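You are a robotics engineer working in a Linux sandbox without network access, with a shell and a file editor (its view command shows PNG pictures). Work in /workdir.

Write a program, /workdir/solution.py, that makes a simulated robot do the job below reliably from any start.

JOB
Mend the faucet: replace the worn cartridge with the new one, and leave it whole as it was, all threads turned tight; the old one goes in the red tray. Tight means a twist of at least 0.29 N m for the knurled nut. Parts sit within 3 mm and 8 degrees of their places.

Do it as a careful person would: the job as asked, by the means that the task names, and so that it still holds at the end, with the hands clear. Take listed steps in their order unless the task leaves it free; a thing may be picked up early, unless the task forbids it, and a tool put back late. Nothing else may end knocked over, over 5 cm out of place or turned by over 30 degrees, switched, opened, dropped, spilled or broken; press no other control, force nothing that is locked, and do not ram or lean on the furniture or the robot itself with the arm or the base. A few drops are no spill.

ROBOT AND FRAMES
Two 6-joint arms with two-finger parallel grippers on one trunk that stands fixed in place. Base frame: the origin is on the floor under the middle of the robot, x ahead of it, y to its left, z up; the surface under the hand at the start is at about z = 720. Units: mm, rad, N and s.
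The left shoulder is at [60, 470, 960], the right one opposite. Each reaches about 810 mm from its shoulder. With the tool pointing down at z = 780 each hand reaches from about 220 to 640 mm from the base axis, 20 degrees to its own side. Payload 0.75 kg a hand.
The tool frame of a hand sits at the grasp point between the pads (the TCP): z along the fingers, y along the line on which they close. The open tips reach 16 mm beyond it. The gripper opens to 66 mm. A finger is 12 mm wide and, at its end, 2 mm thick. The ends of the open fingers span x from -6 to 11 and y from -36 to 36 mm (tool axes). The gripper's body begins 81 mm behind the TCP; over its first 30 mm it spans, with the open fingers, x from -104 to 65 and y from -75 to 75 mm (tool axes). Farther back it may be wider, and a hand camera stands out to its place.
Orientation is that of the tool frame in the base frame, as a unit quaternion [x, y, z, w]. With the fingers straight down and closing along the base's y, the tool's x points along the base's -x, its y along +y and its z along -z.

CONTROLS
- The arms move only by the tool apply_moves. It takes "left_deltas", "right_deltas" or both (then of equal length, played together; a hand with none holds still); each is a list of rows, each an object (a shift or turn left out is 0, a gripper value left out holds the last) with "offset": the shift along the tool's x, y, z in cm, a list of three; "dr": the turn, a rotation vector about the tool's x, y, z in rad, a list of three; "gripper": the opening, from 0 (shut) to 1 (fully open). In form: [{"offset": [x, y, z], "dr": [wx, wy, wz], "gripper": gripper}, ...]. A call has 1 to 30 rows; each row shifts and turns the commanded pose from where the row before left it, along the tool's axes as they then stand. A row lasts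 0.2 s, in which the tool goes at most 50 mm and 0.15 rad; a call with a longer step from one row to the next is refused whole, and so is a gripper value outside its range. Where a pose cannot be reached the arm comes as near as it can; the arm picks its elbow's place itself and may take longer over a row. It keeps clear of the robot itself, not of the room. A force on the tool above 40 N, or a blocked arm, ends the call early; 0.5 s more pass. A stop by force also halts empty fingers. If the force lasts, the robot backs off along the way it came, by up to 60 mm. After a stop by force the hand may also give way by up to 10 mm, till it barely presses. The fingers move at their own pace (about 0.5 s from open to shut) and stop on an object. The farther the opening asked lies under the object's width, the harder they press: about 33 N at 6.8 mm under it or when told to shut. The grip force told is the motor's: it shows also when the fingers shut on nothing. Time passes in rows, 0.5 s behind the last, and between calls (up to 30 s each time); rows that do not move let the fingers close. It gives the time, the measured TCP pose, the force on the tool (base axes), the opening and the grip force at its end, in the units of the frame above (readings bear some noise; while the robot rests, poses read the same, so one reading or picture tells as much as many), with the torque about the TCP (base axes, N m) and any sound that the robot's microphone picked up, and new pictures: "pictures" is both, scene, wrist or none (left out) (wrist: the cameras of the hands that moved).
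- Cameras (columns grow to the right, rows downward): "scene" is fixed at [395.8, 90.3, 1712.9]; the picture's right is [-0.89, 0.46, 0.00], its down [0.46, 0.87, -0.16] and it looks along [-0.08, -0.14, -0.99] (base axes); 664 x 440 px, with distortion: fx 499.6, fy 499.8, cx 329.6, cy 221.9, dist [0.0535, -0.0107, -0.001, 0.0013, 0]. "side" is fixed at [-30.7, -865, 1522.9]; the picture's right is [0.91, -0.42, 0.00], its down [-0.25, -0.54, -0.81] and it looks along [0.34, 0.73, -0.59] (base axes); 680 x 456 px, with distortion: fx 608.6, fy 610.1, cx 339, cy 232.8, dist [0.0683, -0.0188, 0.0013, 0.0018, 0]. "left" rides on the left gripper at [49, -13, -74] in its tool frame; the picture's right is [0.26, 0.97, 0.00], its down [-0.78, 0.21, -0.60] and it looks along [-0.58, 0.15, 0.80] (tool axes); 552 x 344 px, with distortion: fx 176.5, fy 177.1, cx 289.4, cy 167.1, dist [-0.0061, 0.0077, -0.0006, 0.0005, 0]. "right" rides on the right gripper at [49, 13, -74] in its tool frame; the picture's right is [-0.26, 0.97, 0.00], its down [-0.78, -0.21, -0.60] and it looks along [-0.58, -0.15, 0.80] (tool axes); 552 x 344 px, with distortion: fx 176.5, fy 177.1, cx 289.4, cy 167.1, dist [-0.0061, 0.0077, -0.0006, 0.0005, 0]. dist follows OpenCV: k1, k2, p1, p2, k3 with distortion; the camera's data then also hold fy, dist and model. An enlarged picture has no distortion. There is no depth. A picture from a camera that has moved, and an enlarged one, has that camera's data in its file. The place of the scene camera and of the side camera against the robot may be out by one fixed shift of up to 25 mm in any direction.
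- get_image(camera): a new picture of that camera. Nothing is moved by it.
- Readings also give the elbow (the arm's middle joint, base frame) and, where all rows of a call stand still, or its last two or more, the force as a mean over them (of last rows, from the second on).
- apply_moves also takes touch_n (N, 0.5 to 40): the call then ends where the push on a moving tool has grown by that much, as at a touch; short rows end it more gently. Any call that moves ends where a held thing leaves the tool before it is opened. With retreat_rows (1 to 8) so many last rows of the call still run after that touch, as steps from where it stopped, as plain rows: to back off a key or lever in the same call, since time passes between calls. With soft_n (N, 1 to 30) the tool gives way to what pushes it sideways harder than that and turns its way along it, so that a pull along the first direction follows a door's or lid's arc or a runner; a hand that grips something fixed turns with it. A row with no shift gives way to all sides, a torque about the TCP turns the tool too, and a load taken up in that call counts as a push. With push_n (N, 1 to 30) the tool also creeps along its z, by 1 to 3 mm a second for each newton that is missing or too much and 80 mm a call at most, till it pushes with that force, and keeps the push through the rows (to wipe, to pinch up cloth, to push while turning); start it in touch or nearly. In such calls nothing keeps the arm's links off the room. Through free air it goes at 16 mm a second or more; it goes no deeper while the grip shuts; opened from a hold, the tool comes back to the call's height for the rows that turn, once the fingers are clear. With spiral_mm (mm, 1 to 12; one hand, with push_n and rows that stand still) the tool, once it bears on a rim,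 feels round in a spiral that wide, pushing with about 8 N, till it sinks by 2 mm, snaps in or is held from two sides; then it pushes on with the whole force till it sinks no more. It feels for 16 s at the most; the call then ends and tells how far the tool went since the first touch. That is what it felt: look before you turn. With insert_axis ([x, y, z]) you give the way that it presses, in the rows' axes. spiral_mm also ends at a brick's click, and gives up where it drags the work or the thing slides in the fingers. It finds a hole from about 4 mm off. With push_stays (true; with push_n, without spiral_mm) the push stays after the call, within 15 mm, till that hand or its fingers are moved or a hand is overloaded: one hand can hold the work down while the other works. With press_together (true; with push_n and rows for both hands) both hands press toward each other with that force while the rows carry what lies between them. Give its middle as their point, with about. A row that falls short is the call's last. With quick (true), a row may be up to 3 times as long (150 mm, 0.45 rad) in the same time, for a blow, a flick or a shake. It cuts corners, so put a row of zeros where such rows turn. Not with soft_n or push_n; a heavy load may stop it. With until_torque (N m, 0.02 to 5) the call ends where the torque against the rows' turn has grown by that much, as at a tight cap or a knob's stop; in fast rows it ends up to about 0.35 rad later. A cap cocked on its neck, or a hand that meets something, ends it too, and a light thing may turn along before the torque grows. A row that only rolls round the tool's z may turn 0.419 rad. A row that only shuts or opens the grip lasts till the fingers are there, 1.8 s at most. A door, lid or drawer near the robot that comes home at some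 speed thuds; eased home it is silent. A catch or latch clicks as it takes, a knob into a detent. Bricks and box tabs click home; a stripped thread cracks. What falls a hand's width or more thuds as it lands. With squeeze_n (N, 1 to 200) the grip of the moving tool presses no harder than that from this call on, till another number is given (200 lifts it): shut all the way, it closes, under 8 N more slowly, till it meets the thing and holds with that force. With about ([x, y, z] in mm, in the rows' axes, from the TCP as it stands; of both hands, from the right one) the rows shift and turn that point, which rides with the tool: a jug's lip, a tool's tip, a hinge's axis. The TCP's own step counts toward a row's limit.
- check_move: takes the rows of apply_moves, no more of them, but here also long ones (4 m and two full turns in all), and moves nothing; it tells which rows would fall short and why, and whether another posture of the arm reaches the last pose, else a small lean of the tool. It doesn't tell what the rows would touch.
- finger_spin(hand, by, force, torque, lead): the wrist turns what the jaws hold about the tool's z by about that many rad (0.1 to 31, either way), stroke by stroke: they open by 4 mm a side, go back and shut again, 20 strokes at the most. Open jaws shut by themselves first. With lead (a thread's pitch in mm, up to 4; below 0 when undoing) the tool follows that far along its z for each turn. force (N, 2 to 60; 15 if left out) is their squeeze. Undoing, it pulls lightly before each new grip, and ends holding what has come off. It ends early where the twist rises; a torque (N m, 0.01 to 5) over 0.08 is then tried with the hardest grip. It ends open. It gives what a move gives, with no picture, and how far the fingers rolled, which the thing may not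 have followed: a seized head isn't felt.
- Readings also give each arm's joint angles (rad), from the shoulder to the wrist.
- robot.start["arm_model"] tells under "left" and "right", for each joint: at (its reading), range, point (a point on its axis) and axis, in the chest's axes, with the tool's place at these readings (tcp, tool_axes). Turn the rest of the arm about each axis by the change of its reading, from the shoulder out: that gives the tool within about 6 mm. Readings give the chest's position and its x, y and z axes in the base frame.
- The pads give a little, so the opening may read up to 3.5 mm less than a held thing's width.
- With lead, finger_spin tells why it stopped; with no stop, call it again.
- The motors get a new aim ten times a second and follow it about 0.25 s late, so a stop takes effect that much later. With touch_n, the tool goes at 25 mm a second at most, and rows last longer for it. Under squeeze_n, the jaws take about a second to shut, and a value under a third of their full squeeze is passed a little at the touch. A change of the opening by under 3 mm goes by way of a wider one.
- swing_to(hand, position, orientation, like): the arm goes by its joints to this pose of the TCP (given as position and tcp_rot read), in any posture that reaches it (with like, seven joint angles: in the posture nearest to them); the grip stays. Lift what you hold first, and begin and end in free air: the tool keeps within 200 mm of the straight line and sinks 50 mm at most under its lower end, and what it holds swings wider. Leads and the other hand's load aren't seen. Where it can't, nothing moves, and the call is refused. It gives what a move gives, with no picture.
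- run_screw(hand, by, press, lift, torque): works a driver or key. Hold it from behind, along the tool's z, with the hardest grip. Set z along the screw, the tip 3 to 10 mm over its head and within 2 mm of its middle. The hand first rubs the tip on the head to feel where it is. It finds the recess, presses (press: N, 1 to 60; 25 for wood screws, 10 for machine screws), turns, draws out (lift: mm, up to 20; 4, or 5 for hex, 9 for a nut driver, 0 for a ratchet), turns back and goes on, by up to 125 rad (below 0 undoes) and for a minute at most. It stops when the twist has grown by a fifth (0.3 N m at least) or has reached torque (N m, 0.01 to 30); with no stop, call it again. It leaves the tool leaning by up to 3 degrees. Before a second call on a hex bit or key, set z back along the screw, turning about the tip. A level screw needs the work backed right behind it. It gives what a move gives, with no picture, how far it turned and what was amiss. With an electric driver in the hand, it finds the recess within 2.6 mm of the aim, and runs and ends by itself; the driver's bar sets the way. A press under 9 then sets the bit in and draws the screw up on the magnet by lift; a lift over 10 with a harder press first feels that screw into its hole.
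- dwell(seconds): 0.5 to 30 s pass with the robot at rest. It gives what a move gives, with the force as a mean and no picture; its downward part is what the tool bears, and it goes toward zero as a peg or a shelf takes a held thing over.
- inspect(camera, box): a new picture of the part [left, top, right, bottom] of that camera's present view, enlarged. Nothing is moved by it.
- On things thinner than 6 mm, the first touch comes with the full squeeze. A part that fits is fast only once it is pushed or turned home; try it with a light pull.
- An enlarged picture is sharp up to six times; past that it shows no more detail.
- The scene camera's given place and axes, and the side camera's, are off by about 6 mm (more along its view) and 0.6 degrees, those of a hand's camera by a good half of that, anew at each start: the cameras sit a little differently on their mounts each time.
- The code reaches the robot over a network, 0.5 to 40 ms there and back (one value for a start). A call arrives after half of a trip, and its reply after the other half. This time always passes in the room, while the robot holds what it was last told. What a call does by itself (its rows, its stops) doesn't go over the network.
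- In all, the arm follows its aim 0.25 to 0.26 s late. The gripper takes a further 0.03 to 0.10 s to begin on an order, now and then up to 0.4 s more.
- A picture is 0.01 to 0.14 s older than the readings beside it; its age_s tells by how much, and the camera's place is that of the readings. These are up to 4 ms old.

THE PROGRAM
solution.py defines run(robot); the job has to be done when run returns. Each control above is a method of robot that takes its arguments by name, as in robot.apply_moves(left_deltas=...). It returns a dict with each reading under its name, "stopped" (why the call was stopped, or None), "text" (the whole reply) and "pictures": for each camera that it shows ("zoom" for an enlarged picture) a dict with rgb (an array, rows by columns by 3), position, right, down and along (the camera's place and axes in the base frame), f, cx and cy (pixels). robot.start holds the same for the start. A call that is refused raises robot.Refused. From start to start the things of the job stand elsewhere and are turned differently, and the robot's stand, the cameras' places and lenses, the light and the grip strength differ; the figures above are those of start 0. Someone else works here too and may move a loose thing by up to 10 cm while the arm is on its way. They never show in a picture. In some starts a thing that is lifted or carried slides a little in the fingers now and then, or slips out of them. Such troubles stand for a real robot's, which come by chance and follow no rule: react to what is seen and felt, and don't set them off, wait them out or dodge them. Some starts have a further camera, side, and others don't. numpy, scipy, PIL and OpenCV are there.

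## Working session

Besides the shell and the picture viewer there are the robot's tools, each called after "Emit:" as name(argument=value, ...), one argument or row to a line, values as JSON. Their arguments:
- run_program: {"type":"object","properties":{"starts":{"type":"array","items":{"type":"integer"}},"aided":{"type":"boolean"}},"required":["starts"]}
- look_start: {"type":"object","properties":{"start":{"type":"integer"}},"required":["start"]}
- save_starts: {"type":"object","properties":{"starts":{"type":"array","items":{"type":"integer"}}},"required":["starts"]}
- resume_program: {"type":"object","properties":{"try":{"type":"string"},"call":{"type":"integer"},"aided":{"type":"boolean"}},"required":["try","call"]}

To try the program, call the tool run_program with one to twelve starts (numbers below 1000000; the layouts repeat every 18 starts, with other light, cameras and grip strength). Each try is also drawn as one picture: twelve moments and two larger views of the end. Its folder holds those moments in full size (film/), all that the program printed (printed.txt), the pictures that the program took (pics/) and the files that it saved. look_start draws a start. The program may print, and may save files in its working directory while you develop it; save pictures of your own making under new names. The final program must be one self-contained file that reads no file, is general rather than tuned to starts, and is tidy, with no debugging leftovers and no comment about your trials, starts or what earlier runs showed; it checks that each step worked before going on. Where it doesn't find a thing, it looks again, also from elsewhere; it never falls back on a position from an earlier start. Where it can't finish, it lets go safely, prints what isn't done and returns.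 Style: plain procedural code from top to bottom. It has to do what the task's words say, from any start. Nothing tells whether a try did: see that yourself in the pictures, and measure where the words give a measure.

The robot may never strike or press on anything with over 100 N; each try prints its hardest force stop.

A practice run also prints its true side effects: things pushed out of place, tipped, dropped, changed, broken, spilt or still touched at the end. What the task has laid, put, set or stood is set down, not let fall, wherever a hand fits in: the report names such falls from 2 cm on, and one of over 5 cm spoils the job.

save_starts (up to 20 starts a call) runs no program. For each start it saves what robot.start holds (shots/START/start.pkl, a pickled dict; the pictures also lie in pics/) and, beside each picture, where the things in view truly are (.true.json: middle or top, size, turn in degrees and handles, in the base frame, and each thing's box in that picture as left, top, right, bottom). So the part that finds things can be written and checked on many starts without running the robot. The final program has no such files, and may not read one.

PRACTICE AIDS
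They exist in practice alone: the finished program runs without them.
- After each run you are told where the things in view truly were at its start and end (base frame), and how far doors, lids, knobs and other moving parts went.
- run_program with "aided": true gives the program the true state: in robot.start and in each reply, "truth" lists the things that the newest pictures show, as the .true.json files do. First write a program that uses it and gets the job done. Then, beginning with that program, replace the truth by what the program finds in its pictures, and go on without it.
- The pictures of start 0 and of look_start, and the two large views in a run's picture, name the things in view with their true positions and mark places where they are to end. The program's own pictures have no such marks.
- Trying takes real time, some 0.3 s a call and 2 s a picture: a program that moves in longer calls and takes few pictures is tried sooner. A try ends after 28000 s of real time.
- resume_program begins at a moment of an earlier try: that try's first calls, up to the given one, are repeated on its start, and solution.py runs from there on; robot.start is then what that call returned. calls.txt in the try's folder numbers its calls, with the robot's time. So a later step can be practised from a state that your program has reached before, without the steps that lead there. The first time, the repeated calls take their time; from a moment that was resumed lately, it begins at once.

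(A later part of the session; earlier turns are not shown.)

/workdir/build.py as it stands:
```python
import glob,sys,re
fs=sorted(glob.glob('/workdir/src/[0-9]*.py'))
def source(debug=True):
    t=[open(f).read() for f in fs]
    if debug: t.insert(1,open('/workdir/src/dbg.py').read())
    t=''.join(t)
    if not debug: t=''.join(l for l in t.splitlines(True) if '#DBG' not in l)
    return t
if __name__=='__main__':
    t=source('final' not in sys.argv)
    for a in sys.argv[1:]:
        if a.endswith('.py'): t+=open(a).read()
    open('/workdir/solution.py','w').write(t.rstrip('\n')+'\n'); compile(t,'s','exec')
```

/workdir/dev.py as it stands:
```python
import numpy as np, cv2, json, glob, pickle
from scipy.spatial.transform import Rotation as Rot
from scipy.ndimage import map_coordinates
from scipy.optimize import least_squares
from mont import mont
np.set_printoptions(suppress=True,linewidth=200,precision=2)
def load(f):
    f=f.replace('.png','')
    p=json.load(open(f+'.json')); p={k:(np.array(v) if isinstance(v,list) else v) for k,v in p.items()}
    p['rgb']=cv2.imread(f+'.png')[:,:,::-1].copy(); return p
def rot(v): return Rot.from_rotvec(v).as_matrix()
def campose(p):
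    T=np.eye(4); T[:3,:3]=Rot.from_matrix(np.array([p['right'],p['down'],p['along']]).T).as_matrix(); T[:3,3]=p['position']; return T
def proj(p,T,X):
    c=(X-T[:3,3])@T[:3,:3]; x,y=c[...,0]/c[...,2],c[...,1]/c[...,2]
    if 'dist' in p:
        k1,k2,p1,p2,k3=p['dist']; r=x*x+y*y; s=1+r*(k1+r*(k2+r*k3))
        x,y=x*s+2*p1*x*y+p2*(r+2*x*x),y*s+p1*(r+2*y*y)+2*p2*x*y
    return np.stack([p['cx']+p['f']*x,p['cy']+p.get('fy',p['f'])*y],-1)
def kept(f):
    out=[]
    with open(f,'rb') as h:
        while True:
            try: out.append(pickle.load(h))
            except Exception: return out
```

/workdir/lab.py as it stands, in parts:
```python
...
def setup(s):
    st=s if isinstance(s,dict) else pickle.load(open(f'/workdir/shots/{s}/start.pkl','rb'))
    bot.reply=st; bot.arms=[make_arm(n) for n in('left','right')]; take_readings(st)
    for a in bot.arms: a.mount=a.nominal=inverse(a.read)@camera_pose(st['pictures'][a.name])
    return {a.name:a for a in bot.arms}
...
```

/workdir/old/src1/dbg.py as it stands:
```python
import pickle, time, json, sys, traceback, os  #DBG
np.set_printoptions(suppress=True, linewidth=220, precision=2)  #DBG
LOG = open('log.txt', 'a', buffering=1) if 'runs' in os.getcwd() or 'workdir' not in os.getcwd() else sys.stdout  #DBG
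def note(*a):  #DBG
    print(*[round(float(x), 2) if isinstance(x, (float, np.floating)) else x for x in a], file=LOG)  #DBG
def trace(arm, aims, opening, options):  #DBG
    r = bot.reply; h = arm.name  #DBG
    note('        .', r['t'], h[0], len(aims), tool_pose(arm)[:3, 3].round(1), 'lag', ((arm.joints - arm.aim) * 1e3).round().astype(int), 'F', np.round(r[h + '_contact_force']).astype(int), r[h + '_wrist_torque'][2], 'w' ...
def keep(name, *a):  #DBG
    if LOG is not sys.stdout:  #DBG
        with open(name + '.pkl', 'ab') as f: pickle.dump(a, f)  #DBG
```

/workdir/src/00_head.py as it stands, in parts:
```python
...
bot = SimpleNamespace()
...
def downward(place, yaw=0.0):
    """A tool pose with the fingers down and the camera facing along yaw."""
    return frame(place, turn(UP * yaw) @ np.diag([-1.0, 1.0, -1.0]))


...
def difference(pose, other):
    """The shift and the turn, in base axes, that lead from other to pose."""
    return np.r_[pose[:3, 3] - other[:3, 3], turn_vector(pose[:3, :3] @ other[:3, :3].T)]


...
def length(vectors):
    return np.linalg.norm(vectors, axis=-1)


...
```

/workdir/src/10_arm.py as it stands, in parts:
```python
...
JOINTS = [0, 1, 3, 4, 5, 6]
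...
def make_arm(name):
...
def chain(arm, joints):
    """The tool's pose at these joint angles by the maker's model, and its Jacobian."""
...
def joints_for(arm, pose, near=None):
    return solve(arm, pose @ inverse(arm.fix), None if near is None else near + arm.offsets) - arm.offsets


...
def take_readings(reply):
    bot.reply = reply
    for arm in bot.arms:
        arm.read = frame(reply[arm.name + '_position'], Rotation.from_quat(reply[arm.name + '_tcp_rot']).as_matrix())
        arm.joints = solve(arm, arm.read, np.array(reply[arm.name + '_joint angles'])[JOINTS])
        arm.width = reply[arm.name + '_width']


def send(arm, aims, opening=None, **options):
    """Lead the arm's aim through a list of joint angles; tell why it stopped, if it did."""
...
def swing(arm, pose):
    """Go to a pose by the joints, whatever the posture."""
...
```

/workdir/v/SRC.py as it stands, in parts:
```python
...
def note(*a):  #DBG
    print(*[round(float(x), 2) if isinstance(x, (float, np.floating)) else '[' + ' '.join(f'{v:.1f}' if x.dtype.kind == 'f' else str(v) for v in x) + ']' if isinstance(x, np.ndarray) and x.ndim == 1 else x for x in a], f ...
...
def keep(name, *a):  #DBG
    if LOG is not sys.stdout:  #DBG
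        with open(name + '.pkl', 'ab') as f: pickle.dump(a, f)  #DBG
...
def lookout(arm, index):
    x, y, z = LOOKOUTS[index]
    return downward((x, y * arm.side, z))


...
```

View /workdir/runs/020_start0/film.png

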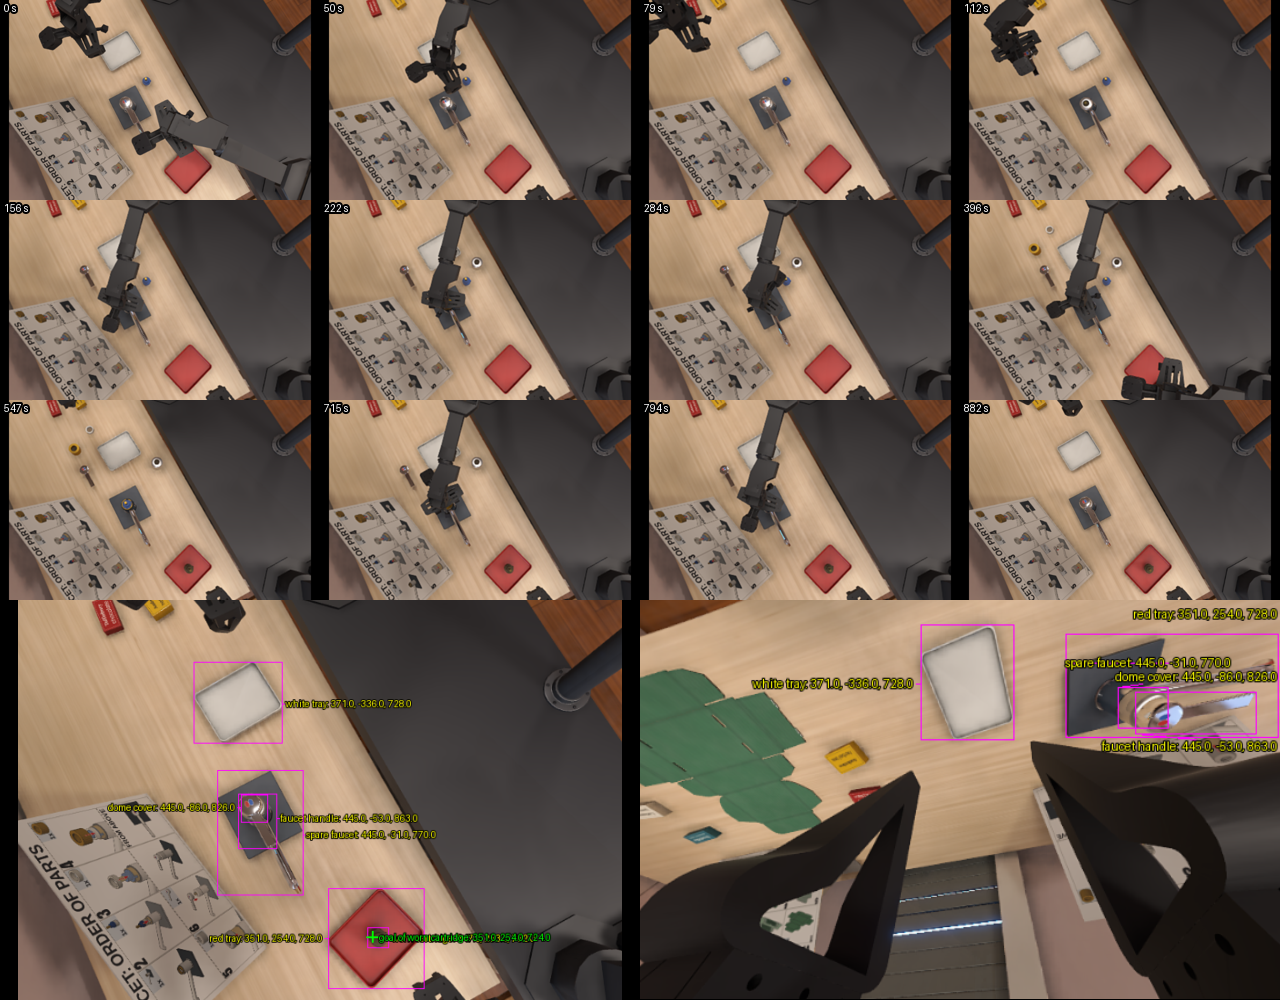

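```bash
cd /workdir; for s in 0 11 12; do echo "--- $s"; grep -E "^== (lower|undo|tight)|feel|pressed|SEATED|NUT|lug|tray" runs/020_start$s/log.txt | cut -c1-90 | awk '{printf "%s;", $0} /SEATED/{print ""}' | tr -s ' '; done
```

```text
--- 0
== undo 182.8; NUT [-0.1 -0.1 89.8 -0.2 -0.3 -4.0]; NUT [-0.0 -0.0 91.3 -0.1 -0.2 -157.3]; NUT [0.0 -0.0 92.6 -0.2 -0.1 -154.4]; NUT [0.0 -0.0 94.0 -0.2 -0.2 -156.7]; NUT [0.3 0.1 94.4 -0.2 -0.2 -154.0]; tray [349.8 253.9 720.0] [array([349.67, 254.81, 720. ])]; lug [6.4 1.3 2.0 2.5] [270.2 -0.8 721.0 0.4 -0.3 0.4]; over tray 302 1.0; lug [3.9 1.3 1.2 6.5] [333.4 -145.8 719.6 0.4 0.2 -25.9];== lower right new cartridge 508.2; feel 2 left 1.78 [0.8 0.2 65.8 0.4 0.4 -0.4]; pressed [1.0 0.2 65.8 0.4 0.4 -0.4]; SEATED new cartridge [0.4 0.1 65.8 -0.2 0.1 -0.7];
== lower right ring 564.8; feel 2 left 18.3 [0.0 0.4 118.3 0.1 -0.0 44.9]; feel 3 left 5.64 [-0.8 -0.7 105.6 0.6 0.4 44.7]; feel 4.5 left 3.63 [0.2 -0.1 103.6 0.3 0.4 44.0]; pressed [0.3 0.1 103.4 0.3 0.4 44.1]; SEATED ring [-0.8 -0.9 103.9 0.1 0.0 41.1];
== lower right nut 630.7; feel 2 left 4.95 [1.1 0.4 97.0 0.0 -0.0 45.3]; pressed [1.4 0.7 96.6 -0.1 -0.2 45.3]; SEATED nut [0.1 0.0 94.4 0.2 0.2 43.0];
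== tighten 657.8; NUT [0.2 0.1 94.2 -0.2 -0.1 42.2]; NUT [0.1 -0.1 93.0 -0.2 -0.1 -87.5]; NUT [0.1 -0.1 91.8 -0.2 -0.1 -88.8]; NUT [0.1 -0.0 90.6 -0.2 -0.1 -89.4]; SEATED tight [0.1 -0.1 89.8 0.2 -0.2 -26.6];
== lower right dome 773.2; feel 2 left 29.29 [0.2 -0.2 117.3 -0.1 -0.2 45.0]; feel 3 left -0.46 [-0.4 -0.3 87.6 0.6 0.7 44.2]; pressed [0.4 -0.6 85.8 0.0 0.2 44.1]; SEATED dome [0.0 0.2 85.8 0.1 0.3 42.6];
== lower right handle 850.1; feel 2 left 1.4 [-0.1 -0.1 126.4 0.8 0.4 -0.1]; pressed [0.4 -0.2 125.7 0.5 0.2 -0.1]; SEATED handle [1.6 2.1 125.1 -1.3 -0.7 0.6];
--- 11
== undo 186.6; NUT [0.0 -0.0 89.9 -0.2 -0.2 -0.8]; NUT [0.0 -0.1 91.3 -0.1 -0.1 -155.5]; NUT [0.0 -0.1 92.6 -0.1 -0.1 -157.2]; NUT [-0.0 -0.1 94.0 -0.1 -0.1 -155.4]; NUT [0.1 -0.4 94.4 -0.1 -0.2 -154.0]; tray [508.3 282.5 720.0] [array([509.95, 278.59, 720. ])]; lug [6.8 2.5 2.6 2.7] [288.8 45.8 723.1 -0.5 -0.2 0.0]; over tray 236 1.0; lug [0.7 3.9 1.4 3.1] [552.1 -267.6 717.7 0.5 0.2 177.0]; lug [1.5 1.2 8.1 1.4] [551.8 -267.4 717.9 0.5 0.2 178.4];== lower right new cartridge 532.4; feel 2 left 35.22 [-0.2 1.6 99.2 0.1 -0.2 -0.1]; feel 3 left 35.1 [-0.6 1.1 99.1 0.3 -0.2 -0.5]; feel 4.5 left 33.99 [0.2 0.8 98.0 0.0 0.0 -0.3]; feel 6 left 33.49 [2.3 1.1 97.5 -0.3 -0.1 -0.5]; feel 8 left 20.59 [2.2 -3.8 84.5 0.4 0.7 -1.0]; feel 0 left 3.12 [-2.0 -5.1 67.1 1.4 1.5 -1.2]; pressed [-1.6 -3.8 64.0 1.4 1.3 -1.2]; SEATED new cartridge [-0.2 0.3 66.5 -0.1 -0.2 0.0];
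== lower right ring 629.1; feel 2 left 4.45 [0.1 0.1 104.4 0.4 0.4 43.9]; pressed [0.8 0.7 104.3 0.3 0.2 43.9]; SEATED ring [-0.9 -0.1 104.0 -0.0 -0.0 43.0];
== lower right nut 685.1; feel 2 left 7.8 [0.0 1.0 99.8 0.1 -0.1 44.0]; feel 3 left 1.92 [1.1 -0.2 93.9 0.0 0.0 43.9]; pressed [1.1 -0.1 93.8 0.0 0.0 43.9]; SEATED nut [0.3 -0.0 94.4 0.2 0.1 42.5];
== tighten 721.7; NUT [0.4 -0.0 94.2 -0.2 -0.1 42.0]; NUT [0.1 -0.0 93.1 -0.2 -0.0 -87.5]; NUT [0.2 0.0 91.9 -0.2 -0.1 -87.7]; NUT [0.2 -0.0 90.7 -0.1 -0.1 -88.1]; SEATED tight [0.1 -0.1 89.8 0.1 -0.1 -26.8];
== lower right dome 832.2; feel 2 left -1.36 [-0.0 -0.8 86.7 0.8 0.8 43.4]; pressed [0.7 0.1 85.5 0.3 0.3 43.5]; SEATED dome [0.0 0.1 85.9 0.1 0.2 44.0];
== lower right handle 889.3; feel 2 left 15.51 [0.7 1.3 140.5 -0.1 -0.4 0.2]; feel 3 left 0.31 [2.6 3.0 125.3 -0.2 -0.1 0.2]; pressed [3.1 3.7 124.2 -0.4 -0.5 0.1]; SEATED handle [1.2 1.6 125.5 -1.2 1.1 0.6];
--- 12
== undo 198.8; NUT [0.1 -0.1 89.8 -0.2 0.1 -2.0]; NUT [0.0 0.0 91.1 -0.1 -0.0 116.4]; NUT [0.1 -0.0 92.5 -0.2 0.1 117.6]; NUT [0.0 -0.0 93.8 -0.1 0.0 115.7]; NUT [-0.1 -0.3 94.3 -0.1 0.0 119.2]; tray [483.0 372.9 720.0] [array([483.31, 373.57, 720. ])]; over tray 256 1.0; lug [3.8 1.6 8.3 1.5] [298.7 -98.7 720.9 0.2 0.4 -107.9]; lug [6.7 2.0 2.1 3.2] [261.3 -4.1 718.5 0.3 -0.4 -2.1];== lower left new cartridge 563.3; feel 2 left 2.07 [0.9 0.2 66.1 0.4 -0.2 0.2]; pressed [1.3 -0.1 66.0 0.1 0.1 0.2]; SEATED new cartridge [1.0 0.0 65.7 -0.3 -0.2 -1.6];
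== lower left ring 617.3; feel 2 left 4.32 [0.4 0.2 104.3 0.2 -0.3 -43.7]; pressed [0.7 0.1 104.1 0.2 -0.3 -43.7]; SEATED ring [-0.2 -0.1 103.7 -0.1 0.1 -39.5];
== lower left nut 667.3; feel 2 left 7.27 [0.4 -0.9 99.3 0.0 -0.0 -44.0]; feel 3 left 1.68 [0.4 0.9 93.7 0.3 -0.2 -44.1]; pressed [0.4 0.9 93.7 0.3 -0.2 -44.1]; SEATED nut [0.1 -0.1 94.3 0.2 -0.1 -43.3];
== tighten 703.6; NUT [-0.0 -0.1 94.4 -0.1 0.2 -41.9]; NUT [-0.1 -0.1 93.2 -0.0 0.1 -175.0]; NUT [-0.1 -0.1 92.0 -0.0 0.2 -176.3]; NUT [-0.0 -0.1 90.8 -0.1 0.2 -175.5]; SEATED tight [0.1 -0.1 89.7 -0.1 0.0 -104.2];
== lower left dome 806.7; feel 2 left -0.34 [-0.4 0.7 87.7 0.5 -0.6 -43.9]; pressed [0.8 0.3 86.4 -0.2 -0.3 -43.6]; SEATED dome [0.1 -0.2 85.8 0.0 -0.2 -42.1];
== lower left handle 872.4; feel 2 left 1.09 [1.0 0.6 126.1 0.5 -0.4 0.1]; pressed [1.1 0.0 125.5 0.1 -0.2 0.1]; SEATED handle [-1.0 1.2 125.5 1.5 0.8 0.6];
```

```bash
cd /workdir && cat > lg.sh <<'E'
#!/bin/bash
# lg.sh run start pattern n [nth]: compact log from the nth match on
awk -v p="$3" -v k="${5:-1}" '$0~p{c++} c>=k' runs/$1_start$2/log.txt | head -$4 | tr -s ' ' | sed -E 's/ dq \[[^]]*\]//; s/ step \[[^]]*\]//; s/-0\.0/0/g; s/\.0([] ,])/\1/g' | awk '/^ nudge/{n=$0;next} /^ \./{print $0 n; n=""; next} {print}' | cut -c1-190
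E
chmod +x lg.sh; echo S2; ./lg.sh 020 2 "== pick_up right new" 60; echo S8; ./lg.sh 020 8 "== put_down right nut" 22; grep -h "see.* ring" runs/020_start0/log.txt | tr -s ' '
```

```text
S2
== pick_up right new cartridge 497.7
 . 500.2 r 8 [515.2 -157.8 920.7] lag [4 9 5 1 1 -9] F [-25 -17 -4] 0.06 w 29.9 0 
 travel [-1.2 -0.7 1.3 0.1 0 -0.4]
 . 502.5 r 9 [514.3 -158.8 823.2] lag [2 11 -9 -1 4 7] F [6 4 6] 0 w 29.9 0 
 travel [-0.2 0.3 4.4 0.3 -0.2 0.5]
 see 87 new cartridge q 0.83 [512.3 -159.9 719.1 0 0 7.6] TRUE [513, -166, 758] -83 0 [720, 796]
 settled [0.6 -0.8 -7.3 0.3 -0.2 1.3] 0
 . 503.6 r 2 [513 -159.7 812.2] lag [3 8 -1 -1 1 3] F [6 3 6] 07 w 29.9 0.1  nudge [0.6 -0.8 -7.3 0.3 -0.2 1.3] rise -6 strain 0.0
 crept [1.9 0.1 3.8 0.5 -0.6 0.3] strain 0.0
 see 88 new cartridge q 0.84 [512.4 -159.7 719.1 0 0 7.3] TRUE [513, -166, 758] -83 0 [720, 796]
 settled [1.8 -0.1 -17.2 0.6 -0.6 0.2] 0
 . 504.5 r 1 [511.7 -160.6 800.8] lag [5 9 -2 -1 8 1] F [-1 0 4] 08 w 29.9 0.1  nudge [1.8 -0.1 -17.2 0.6 -0.6 0.2] rise -6 strain 0.0
 . 505.2 r 1 [513.3 -160.9 788] lag [4 14 -6 0 6 -2] F [5 5 4] 0 w 29.9 0.1  nudge [3.2 1.2 -5.6 0.8 -1 -0.3] rise -6 strain 0.0
 crept [1.6 1.4 7.2 0.6 -0.8 -0.2] strain 0.0
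 see 89 new cartridge q 0.82 [512.5 -159.8 718.7 0 -0.1 7.1] TRUE [513, -166, 758] -83 0 [720, 796]
 . 506.3 r 2 [513.7 -161.9 786] lag [2 47 -1 0 2 -7] F [3 3 -5] 0.01 w 29.9 0.1  nudge [1.9 1.2 4 0.7 -0.8 -0.3] rise 3 strain 0.0
 . 507.1 r 1 [514 -161.7 786] lag [1 52 0 -1 2 -6] F [14 10 -5] 0.05 w 29.9 0.2  nudge [1.3 2.3 5.7 0.5 -0.7 -0.3] rise 3 strain 1.16
 . 507.8 r 1 [513.3 -162 786.4] lag [-1 58 -2 0 11 -6] F [-3 -3 -8] 0.1 w 29.9 0.4  nudge [1 2.1 5.6 0.5 -0.6 0] rise 3 strain 2.12
 crept [1.8 2.4 5.3 0.6 -0.9 0.1] strain 3.27
Traceback (most recent call last):
 File "solution.py", line 1260, in run
 put_on(part)
 ~~~~~~^^^^^^
 File "solution.py", line 1128, in put_on
 fetch(arm, part, True)
 ~~~~~^^^^^^^^^^^^^^^^^
 File "solution.py", line 1083, in fetch
 pick_up(arm, part, to_faucet)
 ~~~~~~~^^^^^^^^^^^^^^^^^^^^^^
 File "solution.py", line 987, in pick_up
 grasp(arm, part, choose_hold(arm, part, goals))
 ~~~~~^^^^^^^^^^^^^^^^^^^^^^^^^^^^^^^^^^^^^^^^^^
 File "solution.py", line 957, in grasp
 raise Mishap(f'the fingers do not get down round the {part.name}')
<run_path>.Mishap: the fingers do not get down round the new cartridge

S8
== put_down right nut 330.6 [241 -261 720 0 0 -1.1]
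 held 50 nut q 0.82 [0 0 0.1 0 0 -0.4]
 see 50 nut q 0.82 [242.7 -257.8 745.3 0.2 -0.3 49.4] TRUE [241, -258, 759] -66 0 [745, 773]
 . 331.6 r 1 [247.2 -253.2 767.6] lag [0 3 2 5 -7 1] F [-1 -1 0] 04 w 44.3 31.9  nudge [-1.8 -3 -5.3 -0.3 -0.2 -0.3] rise 0 strain 0.0
 . 332.3 r 1 [246.1 -254.5 767.7] lag [-1 5 -2 7 -6 0] F [0 -2 0] 07 w 44.3 30.9  nudge [-2.7 -3.3 -5.2 -0.4 -0.1 0.1] rise 0 strain 0.0
 settled [-1.6 -2 -5.2 0.1 -0.5 0.1] 2
 . 333.1 r 1 [245.9 -255 765.5] lag [-3 0 -8 11 0 -6] F [1 0 6] 0.01 w 44.3 31.8  nudge [-1.6 -2 -40.2 0.1 -0.5 0.1] rise -3 strain 0.0
 . 333.8 r 1 [245.8 -255.2 763.9] lag [-1 -4 -10 6 3 3] F [4 2 6] 02 w 44.3 32.1  nudge [-1.4 -1.5 -38 0.1 -0.6 0.1] rise -3 strain 0.0
 . 334.6 r 1 [244.5 -256.5 760.8] lag [-1 -6 -5 8 -3 2] F [3 3 6] 0.04 w 44.3 31.9  nudge [-1.2 -1.3 -36.4 0.1 -0.2 0.2] rise -3 strain -1.47
 crept [0 0.1 -33.3 0 -0.2 0.1] strain -2.3
Traceback (most recent call last):
 File "solution.py", line 1257, in run
 take_off(part)
 ~~~~~~~~^^^^^^
 File "solution.py", line 1220, in take_off
 park(arm)
 ~~~~^^^^^
```

```bash
cd /workdir && cat plot.py | head -30; cat > d1.py <<'E'
from lab import *
for s in (0,2,8,11,12,16):
    A=setup(kept(f'runs/020_start{s}/start.pkl')[0][0]); R={}
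    for t,h,n,(q0,a0),q,a,F,step,stack in kept(f'runs/020_start{s}/moves.pkl'):
        if 'nudge' not in stack or 'creep' not in stack: continue
        r=length((chain(A[h],q)[0][:3,3]-A[h].shoulder)[:2]); dq=(q-q0)[1]*1e3; pre=(q0-a)[1]*1e3; post=(q-a)[1]*1e3
        if abs(dq)>3 and dq*step[1]>0: R.setdefault((h[0],int(round(r/40)*40),'dn' if dq>0 else 'up'),[]).append((pre,post,dq,step[1]*1e3))
    print(s)
    for d in ('dn','up'): print('  ',d,' | '.join(f"{k[0]}{k[1]} n{len(v)} pre{np.median([x[0] for x in v]):.0f} post{np.percentile([x[1] for x in v],[10,50,90]).round().astype(int).tolist()} g{np.median([x[2]/x[3] for x in v]):.1f}" for k,v in sorted(R.items()) if k[2]==d).replace(', ',','))
E
python3 d1.py
```

```text
import numpy as np,cv2
def plot(series,w=500,h=300,title=''):
    im=np.full((h,w,3),255,np.uint8)
    X=np.concatenate([s[0] for s in series]);Y=np.concatenate([s[1] for s in series])
    x0,x1,y0,y1=X.min(),X.max()+1e-9,Y.min(),Y.max()+1e-9
    C=[(200,0,0),(0,0,220),(0,150,0),(150,0,150),(0,140,200),(120,120,0),(0,0,0)]
    if y0<0<y1: yy=int(h-15-(0-y0)/(y1-y0)*(h-30)); cv2.line(im,(0,yy),(w,yy),(200,200,200))
    for k,(x,y) in enumerate(series):
        P=np.c_[10+(np.array(x)-x0)/(x1-x0)*(w-20),h-15-(np.array(y)-y0)/(y1-y0)*(h-30)].astype(int)
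        cv2.polylines(im,[P],False,C[k%7],1,cv2.LINE_AA)
        for p in P: cv2.circle(im,tuple(p),1,C[k%7],-1)
    cv2.putText(im,f'{title} x[{x0:.3g},{x1:.3g}] y[{y0:.3g},{y1:.3g}]',(5,12),0,.42,(0,0,0)); cv2.rectangle(im,(0,0),(w-1,h-1),(0,0,0)); return im
0
   dn l360 n8 pre-9 post[-4,-2,0] g1.1 | l520 n4 pre-9 post[3,5,7] g1.7 | r320 n11 pre-9 post[1,2,9] g1.2 | r400 n16 pre-10 post[-1,1,5] g1.2 | r480 n12 pre-6 post[-1,3,5] g1.3 | r520 n20 pre-6 post[-3,-1,2] g1.0 | r560 n43 pre-5 post[-3,2,11] g2.0
   up l360 n7 pre40 post[29,31,32] g0.9 | l520 n1 pre50 post[47,47,47] g1.9 | r400 n4 pre51 post[41,42,43] g0.8 | r480 n7 pre53 post[44,47,49] g1.0 | r520 n16 pre49 post[39,43,56] g1.0 | r560 n44 pre60 post[41,53,58] g1.5
2
   dn l440 n5 pre-6 post[2,4,6] g1.8 | l560 n3 pre-9 post[6,8,9] g1.9 | r280 n7 pre-11 post[-3,1,2] g1.1 | r400 n7 pre-8 post[-1,0,1] g1.0 | r440 n6 pre-7 post[-1,0,1] g1.0 | r480 n11 pre-5 post[2,4,5] g1.7 | r560 n24 pre-6 post[0,4,10] g1.8
   up l440 n7 pre50 post[40,43,45] g1.1 | l560 n1 pre54 post[49,49,49] g1.2 | r280 n4 pre46 post[31,32,34] g0.9 | r400 n7 pre47 post[37,39,40] g1.0 | r440 n7 pre50 post[41,42,43] g1.0 | r480 n13 pre51 post[42,44,46] g1.0 | r560 n36 pre58 post[46,52,58] g1.7
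8
   dn r280 n2 pre-9 post[-5,-3,0] g0.9 | r360 n4 pre-6 post[4,5,6] g1.9 | r480 n25 pre-8 post[-2,2,6] g1.5
   up r360 n4 pre47 post[38,40,43] g0.8 | r400 n2 pre51 post[35,35,36] g1.4 | r440 n1 pre45 post[40,40,40] g1.1 | r480 n38 pre53 post[41,46,52] g1.0
11
   dn l480 n7 pre-10 post[-2,0,4] g1.1 | l520 n4 pre-6 post[-2,-1,0] g0.9 | r320 n13 pre-11 post[-1,2,5] g1.2 | r360 n11 pre-9 post[0,5,7] g1.4 | r400 n12 pre-8 post[-1,2,3] g1.2 | r520 n16 pre-7 post[-2,2,8] g1.5 | r560 n38 pre-4 post[-1,4,9] g2.8 | r600 n4 pre-7 post[2,6,12] g2.3
   up l520 n6 pre52 post[41,44,47] g1.1 | r320 n6 pre49 post[33,35,37] g1.0 | r360 n4 pre49 post[36,40,41] g1.1 | r400 n5 pre50 post[38,40,42] g1.0 | r520 n7 pre54 post[45,47,50] g1.0 | r560 n46 pre64 post[48,57,63] g1.3 | r600 n10 pre64 post[51,56,61] g1.6
12
   dn l280 n15 pre-13 post[-4,-1,5] g1.1 | l320 n16 pre-12 post[-4,0,4] g1.1 | l400 n17 pre-10 post[-1,4,6] g1.4 | l440 n11 pre-6 post[-3,-2,0] g1.0 | l520 n6 pre-9 post[0,1,4] g1.1 | l560 n56 pre-5 post[-3,2,7] g1.8 | r440 n6 pre-11 post[1,2,4] g1.3 | r480 n5 pre-5 post[-1,3,6] g1.6 | r520 n1 pre-5 post[-1,-1,-1] g0.8
   up l280 n1 pre48 post[40,40,40] g0.6 | l320 n7 pre49 post[35,37,39] g1.0 | l400 n8 pre52 post[40,42,46] g1.0 | l440 n6 pre45 post[36,37,39] g1.0 | l560 n58 pre59 post[46,53,62] g1.2 | r520 n5 pre52 post[44,45,47] g1.2
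16
   dn l440 n4 pre-6 post[4,5,5] g1.7 | l480 n1 pre-10 post[0,0,0] g1.3 | l520 n7 pre-6 post[-9,0,1] g1.0 | l600 n13 pre-8 post[0,4,13] g1.4
   up l440 n7 pre54 post[43,45,46] g1.1 | l520 n6 pre48 post[40,41,42] g0.9 | l600 n12 pre57 post[44,51,55] g1.3
```

```bash
cd /workdir && echo S16; ./lg.sh 020 16 "== undo" 300 | sed -E 's/ F \[[^]]*\]//; s/strain/s/' | cut -c1-150 | head -75
```

```text
S16
== undo 201.6
 . 205 l 14 [443.4 7.3 921.2] lag [2 3 15 2 -2 0] 05 w 64.3 0.1 
 travel [-0.1 0.2 0.8 -0.1 0 -0.2]
 see 39 faucet q 0.93 [443.9 7.2 719.3 0.3 -0.3 -0.5] TRUE [445, 70, 770] -90 0 [720, 820]
 see 39 nut q 0.92 [444.3 6.9 810.4 0.1 -0.2 2.6] TRUE [445, 14, 824] -90 0 [810, 838]
 . 207 l 6 [446.8 6.7 876.7] lag [0 -7 31 1 -12 -2] 0.03 w 64.3 0 
 travel [-0.2 -0.4 -0.3 0.2 -0.1 0.2]
 see 40 nut q 0.91 [444.6 6.9 809.6 0.3 -0.3 1.9] TRUE [445, 14, 824] -90 0 [810, 838]
 settled [0.1 -1.1 -11.1 1 0.5 0] 0
 . 208.1 l 1 [447.4 6.4 871.1] lag [-1 2 13 1 0 -3] 02 w 64.3 0  nudge [0.1 -1.1 -43.1 3.1 2.2 0] rise -6 s -0.63
 . 209 l 1 [447.9 6 863.4] lag [-2 8 3 1 2 2] 03 w 64.3 0  nudge [-0.4 -0.2 -37.5 2.8 2.1 0] rise -6 s 0.0
 . 209.8 l 1 [447.2 6.6 853.2] lag [-2 14 -11 0 11 1] 0.06 w 64.3 0  nudge [-0.9 0.1 -29.8 2.4 1.7 -0.3] rise -6 s 0.0
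 . 210.7 l 2 [445.9 8.4 838.1] lag [-2 4 10 0 -1 0] 0.01 w 64.3 0.1  nudge [-0.1 -0.4 -19.6 1.5 1.1 0] rise -6 s 0.0
 . 211.7 l 1 [446.9 6.9 831.5] lag [-4 -1 18 3 -8 -1] 05 w 64.3 0  nudge [1.2 -2.2 -4.5 0.6 0.4 0] rise -4.98 s 0.0
 crept [0.1 -0.8 2.1 0.8 0.4 0] s -0.21
 . 214.6 l 12 [440.6 8.9 826.5] lag [-1 10 12 -3 -1 12] 0.06 w 64.3 0 
 see 41 faucet q 0.95 [442 7.8 719 0 -0.3 -0.8] TRUE [445, 70, 770] -90 0 [720, 820]
 see 41 nut q 0.85 [442.1 7.4 808.9 -0.2 -0.1 -0.1] TRUE [445, 14, 824] -90 0 [810, 838]
 NUT [0.1 0 89.9 -0.2 0.2 0.8]
 . 216 l 2 [440.1 7 832.1] lag [-3 41 -7 -2 7 1] 01 w 64.3 0.1  nudge [-2.8 -1.7 4.3 0.1 0.3 0] rise 3 s 0.0
 . 216.8 l 1 [439.6 6.9 830.6] lag [-2 38 6 -2 -5 -3] 0.02 w 64.3 0  nudge [-0.5 0.6 -1.2 0.3 0.3 0.4] rise 0 s 0.0
 settled [0 0.7 0.3 0.3 0.3 0.4] 2
 . 218.2 l 1 [439.9 7 830.8] lag [-3 39 1 -2 -2 -2] 05 w 44.5 33.5 
 . 219.1 l 1 [440 7 830.7] lag [0 18 15 -1 -6 1] 03 w 44.5 32.7 
 . 224.2 l 23 [440.8 8.4 831.5] lag [0 28 -7 -2 9 -13] 08 w 44.5 32.3 
 . 225 l 1 [440.9 8.3 831.6] lag [0 26 0 0 4 7] 02 w 44.5 32.9 
 . 225.9 l 1 [441.1 8.6 831.7] lag [0 25 1 -2 4 0] 0.04 w 60.5 0 
 . 231.2 l 23 [440.2 7.3 830] lag [-1 24 8 1 -1 6] 0.02 w 60.5 0.1 
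 see 42 faucet q 0.96 [442.1 8 719 0 -0.3 -0.9] TRUE [445, 70, 770] -90 0 [720, 820]
 see 42 nut q 0.83 [442.1 7.5 810.2 -0.2 0 106.6] TRUE [445, 14, 825] -123 0 [811, 839]
 NUT [0.1 -0.1 91.2 -0.2 0.2 107.4]
 . 232.2 l 1 [439.7 8.1 829.5] lag [-3 27 5 0 1 0] 02 w 60.5 0.1  nudge [-2.4 -0.3 2.2 0.1 0.4 0] rise 0 s 0.0
 . 233.1 l 2 [439.6 8.3 829.4] lag [-3 47 7 -1 -1 -1] 04 w 60.5 0  nudge [-0.1 -0.4 2.7 -0.1 0.1 0] rise 1.86 s 0.0
 . 234 l 1 [440 7.5 834.3] lag [-3 47 -3 0 6 -2] 04 w 60.5 0  nudge [0 -0.6 2.8 -0.2 0.1 0] rise 1.95 s 0.47
 settled [-0.4 0.2 -2.1 0.1 0.3 0.1] 3
 . 235.4 l 1 [439.6 7.2 834.4] lag [-2 38 15 0 -6 -1] 0.01 w 44.5 33.6 
 . 236.2 l 1 [439.7 7.1 834.4] lag [0 19 13 -1 -4 1] 04 w 44.5 32.6 
 . 241.4 l 23 [440.5 8.4 835.6] lag [0 21 6 -1 0 -11] 04 w 44.2 31.9 
 . 242.1 l 1 [440.6 8.3 835.7] lag [1 35 -18 -1 15 2] 02 w 44.2 32.2 
 . 243.1 l 1 [440.1 9.5 831.7] lag [0 26 14 -2 -3 -1] 0 w 60.2 0 
 . 248.2 l 23 [440.3 7 836.2] lag [-1 25 -1 1 4 4] 0.05 w 60.2 0 
 see 43 faucet q 0.94 [441.9 8 718.9 0 -0.3 -0.9] TRUE [445, 70, 770] -90 0 [720, 820]
 see 43 nut q 0.85 [441.9 7.5 811.4 -0.2 0 105.9] TRUE [445, 14, 826] -159 0 [812, 840]
 NUT [0 0 92.5 -0.2 0.3 106.8]
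 . 249.4 l 2 [438.5 10.2 827.4] lag [-3 -18 40 -2 -19 -1] 0.04 w 60.2 0.1  nudge [-2.5 0.5 -2.8 0.4 0.6 0] rise -1.93 s 0.0
 . 250.3 l 2 [440.5 6.7 838.1] lag [-3 61 -14 -2 12 -4] 04 w 60.2 0.1  nudge [0.9 -2.5 6 -0.5 0 0] rise 4.17 s -3.28
 . 251.3 l 2 [439.2 8.2 827.8] lag [-3 7 -5 -2 4 -4] 0.01 w 60.2 0.1  nudge [-1.1 1 -4.7 0.3 0.6 0.1] rise -3.32 s 2.93
 . 252.3 l 2 [438.4 9.1 826.5] lag [-3 48 5 -3 -1 -5] 0.03 w 60.2 0.1  nudge [0.2 -0.5 5.6 -0.3 0.1 0.1] rise 3.89 s 0.0
 . 253 l 1 [439.3 8.3 831.4] lag [-3 51 -1 -3 3 -7] 0 w 60.2 0.1  nudge [1 -1.4 6.9 -0.6 -0.1 0.1] rise 4.81 s 0.66
 settled [0.1 -0.6 2 -0.3 0.2 0.1] 5
 . 254.5 l 1 [439.3 7.8 833.1] lag [-3 49 -3 -2 3 -7] 0.03 w 44.5 32.5 
 . 255.2 l 1 [439.4 7.7 833.2] lag [0 16 20 1 -9 0] 0 w 44.5 33 
 . 260.6 l 23 [440.9 8.8 834.5] lag [0 30 -13 -3 9 -6] -0.1 w 44.5 33 
 . 261.4 l 1 [440.8 8.9 834.2] lag [0 18 16 0 -5 0] 0.02 w 44.5 32.5 
 . 262.3 l 1 [441.1 9.1 834.3] lag [0 12 28 -1 -13 0] 0.04 w 60.9 0.1 
 . 267.5 l 23 [440.8 8 834.3] lag [-1 18 16 0 -5 6] 03 w 60.9 0 
 see 44 faucet q 0.95 [442.3 7.8 719 0 -0.3 -0.9] TRUE [445, 70, 770] -90 0 [720, 820]
 see 44 nut q 0.83 [442.4 7.3 812.9 -0.2 0 107] TRUE [445, 14, 828] 168 0 [814, 842]
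 NUT [0.1 0 94 -0.2 0.3 107.9]
 . 268.5 l 1 [440.5 8.5 833.1] lag [-3 11 35 -4 -19 2] 0.04 w 60.9 0  nudge [-2.8 -0.9 1 -0.2 0.6 0] rise 0 s 0.0
 . 269.2 l 1 [440.5 7.7 833.6] lag [-4 21 13 -3 -6 -1] 04 w 60.9 0.1  nudge [-0.6 -1 1.8 -0.2 0.5 -0.1] rise 0 s 0.0
 settled [-0.6 -0.3 1.4 -0.1 0.4 0.1] 2
 . 270.7 l 1 [439.8 7.1 834.7] lag [-3 18 16 -1 -7 -2] 01 w 44.2 32.8 
 . 271.4 l 1 [439.9 6.9 834.7] lag [0 27 -1 0 4 0] 0.05 w 44.2 32.8 
 . 276.6 l 23 [448.2 9.2 843.7] lag [-9 13 -5 -7 -6 -21] -0.14 w 42.8 28.1 
 . 277.4 l 1 [449.4 8.8 846.7] lag [-2 39 -35 3 23 -8] 01 w 42.8 28.8 
 . 278.3 l 1 [449.2 9.7 844.4] lag [-2 27 -4 2 5 -10] 0.02 w 58.8 0.1 
 . 283.7 l 23 [449.2 9.1 842.6] lag [-3 32 -9 0 8 -3] 0 w 58.8 0.2 
 see 45 faucet q 0.26 [445.5 11.4 717.1 0 0 0.9] TRUE [444, 80, 770] -81 0 [720, 820]
Traceback (most recent call last):
 File "solution.py", line 1257, in run
 take_off(part)
 ~~~~~~~~^^^^^^
 File "solution.py", line 1217, in take_off
 undo_nut(arm)
```

```bash
cd /workdir && sed -i 's/s\/-0\\.0\/0\/g/s\/-0\\.0\\b\/0\/g; s\/ F \\[[^]]*\\]\/\/; s\/strain\/s\/; s\/nudge\/n\//' lg.sh && ./lg.sh 020 11 "== lower right new" 62 | sed -E 's/ w [0-9.]+ [0-9.]+//' | cut -c1-140
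```

```text
== lower right new cartridge 532.4
 . 539.2 r 30 [493 -99.2 924.9] lag [0 -4 15 -3 1 7] -0.03 
 . 540.8 r 5 [485.3 -76.3 923.9] lag [-1 -4 19 -1 -3 3] -0.01 
 travel [1.4 -1.2 -1.9 -0.2 0 -0.1]
 held 94 new cartridge q 0.85 [-0.1 0 0.2 0 0.3 0.8]
 see 94 new cartridge q 0.85 [483.3 -81.2 852.6 -0.5 -0.4 -0.1] TRUE [489, -88, 891] -91 1 [853, 930]
 see 94 faucet q 0.9 [485.9 -82.4 719.8 0.2 0.2 0.5] TRUE [495, -32, 770] -91 0 [720, 820]
 . 542.6 r 5 [486.2 -74.5 908.4] lag [6 -6 29 -3 -8 3] -0.03 
 travel [0.2 -3 0.1 0 0 -0.3]
 n [0.1 -3 -4.9 0 0 -0.3] rise 0 s 0.0
 . 543.3 r 1 [488 -76 908.9] lag [1 11 -5 -3 8 0] -0.08 
 n [-1.7 -1.5 -5.4 0.2 -0.2 -0.2] rise 0 s 0.0
 . 544 r 1 [487.3 -77.1 906.4] lag [1 16 -6 -4 6 0] -0.01 
 settled [-1 -0.4 -2.9 0.5 -0.5 0] 2
 n [-1 -0.4 -7.9 0.5 -0.5 0] rise -5 s 0.0
 . 545 r 2 [486.8 -78.5 897.7] lag [-2 7 -7 -1 7 -2] 0 
 crept [-0.5 1 0.8 0.7 -1 0] s 0.0
 held 95 new cartridge q 0.87 [0 0 -0.2 -0.1 0 0.2]
 see 95 new cartridge q 0.87 [482.9 -85.5 826.6 1.2 1.1 0.4] TRUE [489, -91, 866] -90 1 [827, 904]
 see 95 faucet q 0.91 [486.1 -82.2 719.4 0.2 0.1 0.6] TRUE [495, -32, 770] -91 0 [720, 820]
 n [2.2 2.3 -0.8 1 -1 0.1] rise 0 s -1.76
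 . 546 r 1 [488.3 -78.1 896.4] lag [-2 12 -12 -7 15 1] 0.01 
 n [-1.7 0.5 0.5 0.8 -0.5 0.2] rise 0 s 0.0
 . 546.7 r 1 [487.9 -78 894.7] lag [-3 20 -23 -6 21 2] 0.06 
 n [-1.4 0.5 2.1 0.7 -0.6 0.2] rise 0 s 0.0
 . 547.4 r 1 [486.7 -78.1 889.8] lag [-4 23 -13 -5 12 5] 0.01 
 n [-0.2 0.6 7 0.6 -0.7 0.3] rise 4.89 s 0.0
 . 548.4 r 2 [486.4 -78.3 890.1] lag [-5 49 -9 -4 8 3] -0.08 
 n [0.1 0.8 6.7 0.5 -0.6 0] rise 4.67 s 1.1
 . 549.1 r 1 [486.4 -78.3 891.1] lag [-6 57 -12 -2 11 -1] 0.04 
 n [0.1 0.8 5.7 0.5 -0.7 -0.1] rise 3.99 s 2.64
 . 549.8 r 1 [486 -78.2 892.2] lag [-6 63 -13 -2 14 -3] -0.03 
 n [0.5 0.7 4.6 0.5 -0.7 -0.1] rise 3.21 s 3.76
 . 550.5 r 1 [486.3 -77.5 896.7] lag [-6 60 -12 -1 13 -4] 0.01 
 settled [0.2 0 0.1 0 -0.3 -0.1] 7
 n [0.2 0 -9.9 0 -0.3 -0.1] rise -1.5 s 3.2
 . 551.5 r 2 [485.1 -77 890.2] lag [-4 9 -12 -1 13 -1] -0.03 
 n [1.4 -0.6 -3.4 0.4 -0.7 0] rise -1.5 s 0.0
 . 552.2 r 1 [486.2 -76.3 889.7] lag [-3 4 -22 0 18 3] 0.05 
 n [0.3 -1.3 -2.9 0.2 -0.5 0.2] rise -1.5 s 0.0
 . 552.9 r 1 [486.4 -76.2 889.6] lag [-2 -6 -15 1 9 2] 0.05 
 n [0.1 -1.4 -2.8 -0.1 -0.2 0] rise -1.5 s -1.19
 . 553.6 r 1 [486.4 -76.3 889.6] lag [-1 -11 -10 2 3 4] 0.1 
 crept [0.1 -1.3 -2.8 -0.2 -0.1 0.1] s -2.12
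 crept [0 0 -35.2 0 0 0] s -2.12
 feel 2 left 35.22 [-0.2 1.6 99.2 0.1 -0.2 -0.1]
 . 560.2 r 30 [486.3 -76.7 889.5] lag [-2 -11 -10 3 4 10] -0.03 
 crept [0 0 -35.1 0 0 0] s -2.08
 feel 3 left 35.1 [-0.6 1.1 99.1 0.3 -0.2 -0.5]
 . 566.7 r 30 [486.6 -77 888.5] lag [0 -6 -16 -3 9 13] -0.12 
 n [0 0 -34.1 0 0 0] rise -3 s -1.2
 . 567.5 r 1 [486.7 -76.7 888.4] lag [0 -14 -11 -3 5 9] 0.04 
 crept [-0.1 -0.2 -34 -0.2 0.2 -0.2] s -2.6
 feel 4.5 left 33.99 [0.2 0.8 98 0 0 -0.3]
 . 574 r 30 [488.5 -76.6 887.9] lag [-2 -12 -12 -4 -1 11] -0.08 
 crept [0 0 -33.5 0 0 0] s -2.33
 feel 6 left 33.49 [2.3 1.1 97.5 -0.3 -0.1 -0.5]
 . 580.6 r 30 [488.9 -81.5 876.9] lag [-6 5 -10 -13 4 20] -0.19 
 n [0 0 -22.6 0 0 0] rise -3 s 0.0
 . 581.3 r 1 [489 -81.2 876.6] lag [-6 -4 -11 -10 6 10] -0.1 
 n [-0.2 -0.2 -22.3 -0.2 0 -0.5] rise -3 s -0.74
 . 582 r 1 [489.3 -81.1 876.3] lag [-7 -8 -12 -10 6 2] -0.06 
```

```bash
cd /workdir && ./lg.sh 020 11 "== tighten" 400 | awk '/STOP/{c=1} c' | head -22 | cut -c1-170; python3 - <<'E'
from lab import *
R=kept('runs/018_start4/raw.pkl')
print(np.array([r[1]['right_joint angles'] for r in R if r[0]=='zero2']).std(0)*1e3, np.array([r[2] for r in R if r[0]=='zero2']).std(0)*1e3,np.array([r[1]['right_position'] for r in R if r[0]=='zero2']).std(0))
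print((np.array([np.array(r[1]['right_joint angles'])[JOINTS]-r[2] for r in R])*1e3).mean(0),(np.array([np.array(r[1]['right_joint angles'])[JOINTS]-r[2] for r in R])*1e3).std(0))
print(R[0][4]['along'],R[0][4]['position'],R[0][1]['right_tcp_rot'])
E
```

```text
 . 802.8 r 26 [483.3 -87.1 830] lag [0 0 0 0 0 0] -0.66 w 44.3 32.7 {'until_torque': 0.2} STOP stopped in row 22 (right hand): the torque grew by the amount asked; the co
 . 803.5 r 1 [483.3 -87.2 830.1] lag [0 21 8 0 0 -12] -0.61 w 44.1 32.7 
 . 804.5 r 1 [483.8 -86.5 830.3] lag [0 21 6 1 -2 -53] -0.04 w 60.1 0.1 
 see 119 faucet q 0.89 [483.3 -86.9 720 0.1 0 -1.3] TRUE [493, -36, 770] -93 0 [720, 820]
 see 119 nut q 0.88 [483.5 -87 809.7 0.2 -0.1 -28.1] TRUE [491, -92, 824] -92 0 [810, 838]
 SEATED tight [0.1 -0.1 89.8 0.1 -0.1 -26.8]
 n [0 0 28 0 0 0] rise 4 s 0.0
 . 805.6 r 2 [485.5 -86.1 838.9] lag [0 33 4 -3 -3 -45] -0.02 w 60.1 0.2 
 n [-0.6 -0.7 19.3 -0.3 0.6 -0.8] rise 4 s 0.0
 . 806.5 r 2 [486.4 -84.9 849.8] lag [0 36 -4 -1 1 -60] -0.01 w 60.1 0 
 n [-1.5 -1.9 8.5 -0.7 0.9 -1.8] rise 4 s 0.0
 . 807.5 r 2 [485.9 -85.1 859.3] lag [1 30 4 0 -7 -58] -0.03 w 60.1 0 
 crept [-1 -1.7 -1 -0.9 1 -2] s 0.0
 . 809.5 r 7 [487.4 -84.2 932.5] lag [0 31 6 1 -3 -54] -0.02 w 60.1 0 
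 travel [-1.6 -0.9 -10.5 -0.8 0.8 0.3]
 . 813.5 r 17 [289.9 -239.2 947.3] lag [3 8 1 -3 -2 4] -0.06 w 60.1 0 
 travel [0.5 -0.9 -10.3 -1.4 1.6 -0.3]
 see 120 dome q 0.7 [290.7 -242 725.8 0.1 0.1 10] TRUE [295, -244, 739] -89 0 [720, 759]
 . 815 r 4 [290.9 -242.4 929.6] lag [3 -30 4 -1 -3 -4] 0.03 w 60.1 0.1 
 travel [-0.2 0.4 -7.6 -1.2 1.1 -0.3]
 see 121 dome q 0.82 [290.5 -241.7 725.9 0.4 0 9.9] TRUE [295, -244, 739] -89 0 [720, 759]
== pick_up right dome 815.0
[0.43 0.87 0.   0.5  0.   0.   0.  ] [0.21 0.57 1.39 0.83 0.93 0.27] [0.09 0.16 0.45]
[ 0.06 -0.31  0.47 -0.41  0.32 -0.02] [0.57 0.97 1.45 0.67 1.36 0.94]
[ 0.52  0.29 -0.8 ] [ 389.2 -134.3 1024.2] [-0.377, 0.926, -0.001, -0.002]
```

```bash
cd /workdir && cat > exp5.py <<'E'
def raw(tag,a):
    keep('raw',tag,a.name,{k:v for k,v in bot.reply.items() if k not in('pictures','truth')},a.joints,a.aim)
def line(a,T,pace):
    q=joints_for(a,T); n=int(max(length(difference(T,chain(a,a.aim)[0])[:3])/pace,np.abs(q-a.aim).max()/.1))+1
    send(a,list(np.linspace(a.aim,q,n+1)[1:]))
def run(robot):
    try:
        keep('start',robot.start)
        bot.robot, bot.reply = robot, robot.start
        bot.arms = [make_arm('right'), make_arm('left')]; take_readings(robot.start)
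        a,b=bot.arms; swing(b,lookout(b,0)); note(bot.reply['text']); raw('swing',b); swing(a,lookout(a,0)); raw('swing',a)
        for r in (280,380,480,550,585):
            T=downward(a.shoulder*[1,1,0]+[r*np.cos(1.1),r*np.sin(1.1),900 if r<580 else 870],1.1) if r>400 else downward(a.shoulder*[1,1,0]+[r*np.cos(.4),r*np.sin(.4),900],.4)
            line(a,T,30)
            for rep in range(2):
                for sg in (-1,1,1,-1):
                    for k in range(8): send(a,[a.aim+sg*np.array([2,6,4,2,2,2])*1e-3*f for f in ((1,) if rep else (.33,.67,1))]); raw(('ramp',r,rep,sg,k),a)
        line(a,lookout(a,0),30)
        for k in range(2):
            for sg in (-1,1,1,-1):
                send(a,list(a.aim+sg*np.array([2,6,4,2,2,2])*1e-3*np.arange(1,11)[:,None])); raw(('after',k,sg),a)
            swing(a,chain(a,a.aim)[0]); raw('swing',a)
        note(robot.check_move(right_deltas=[{'offset':[0,0,.1]}])['text'])
    except Exception: note(traceback.format_exc()); print('EXC')
E
python3 build.py exp5.py
```

```text
(no output)
```

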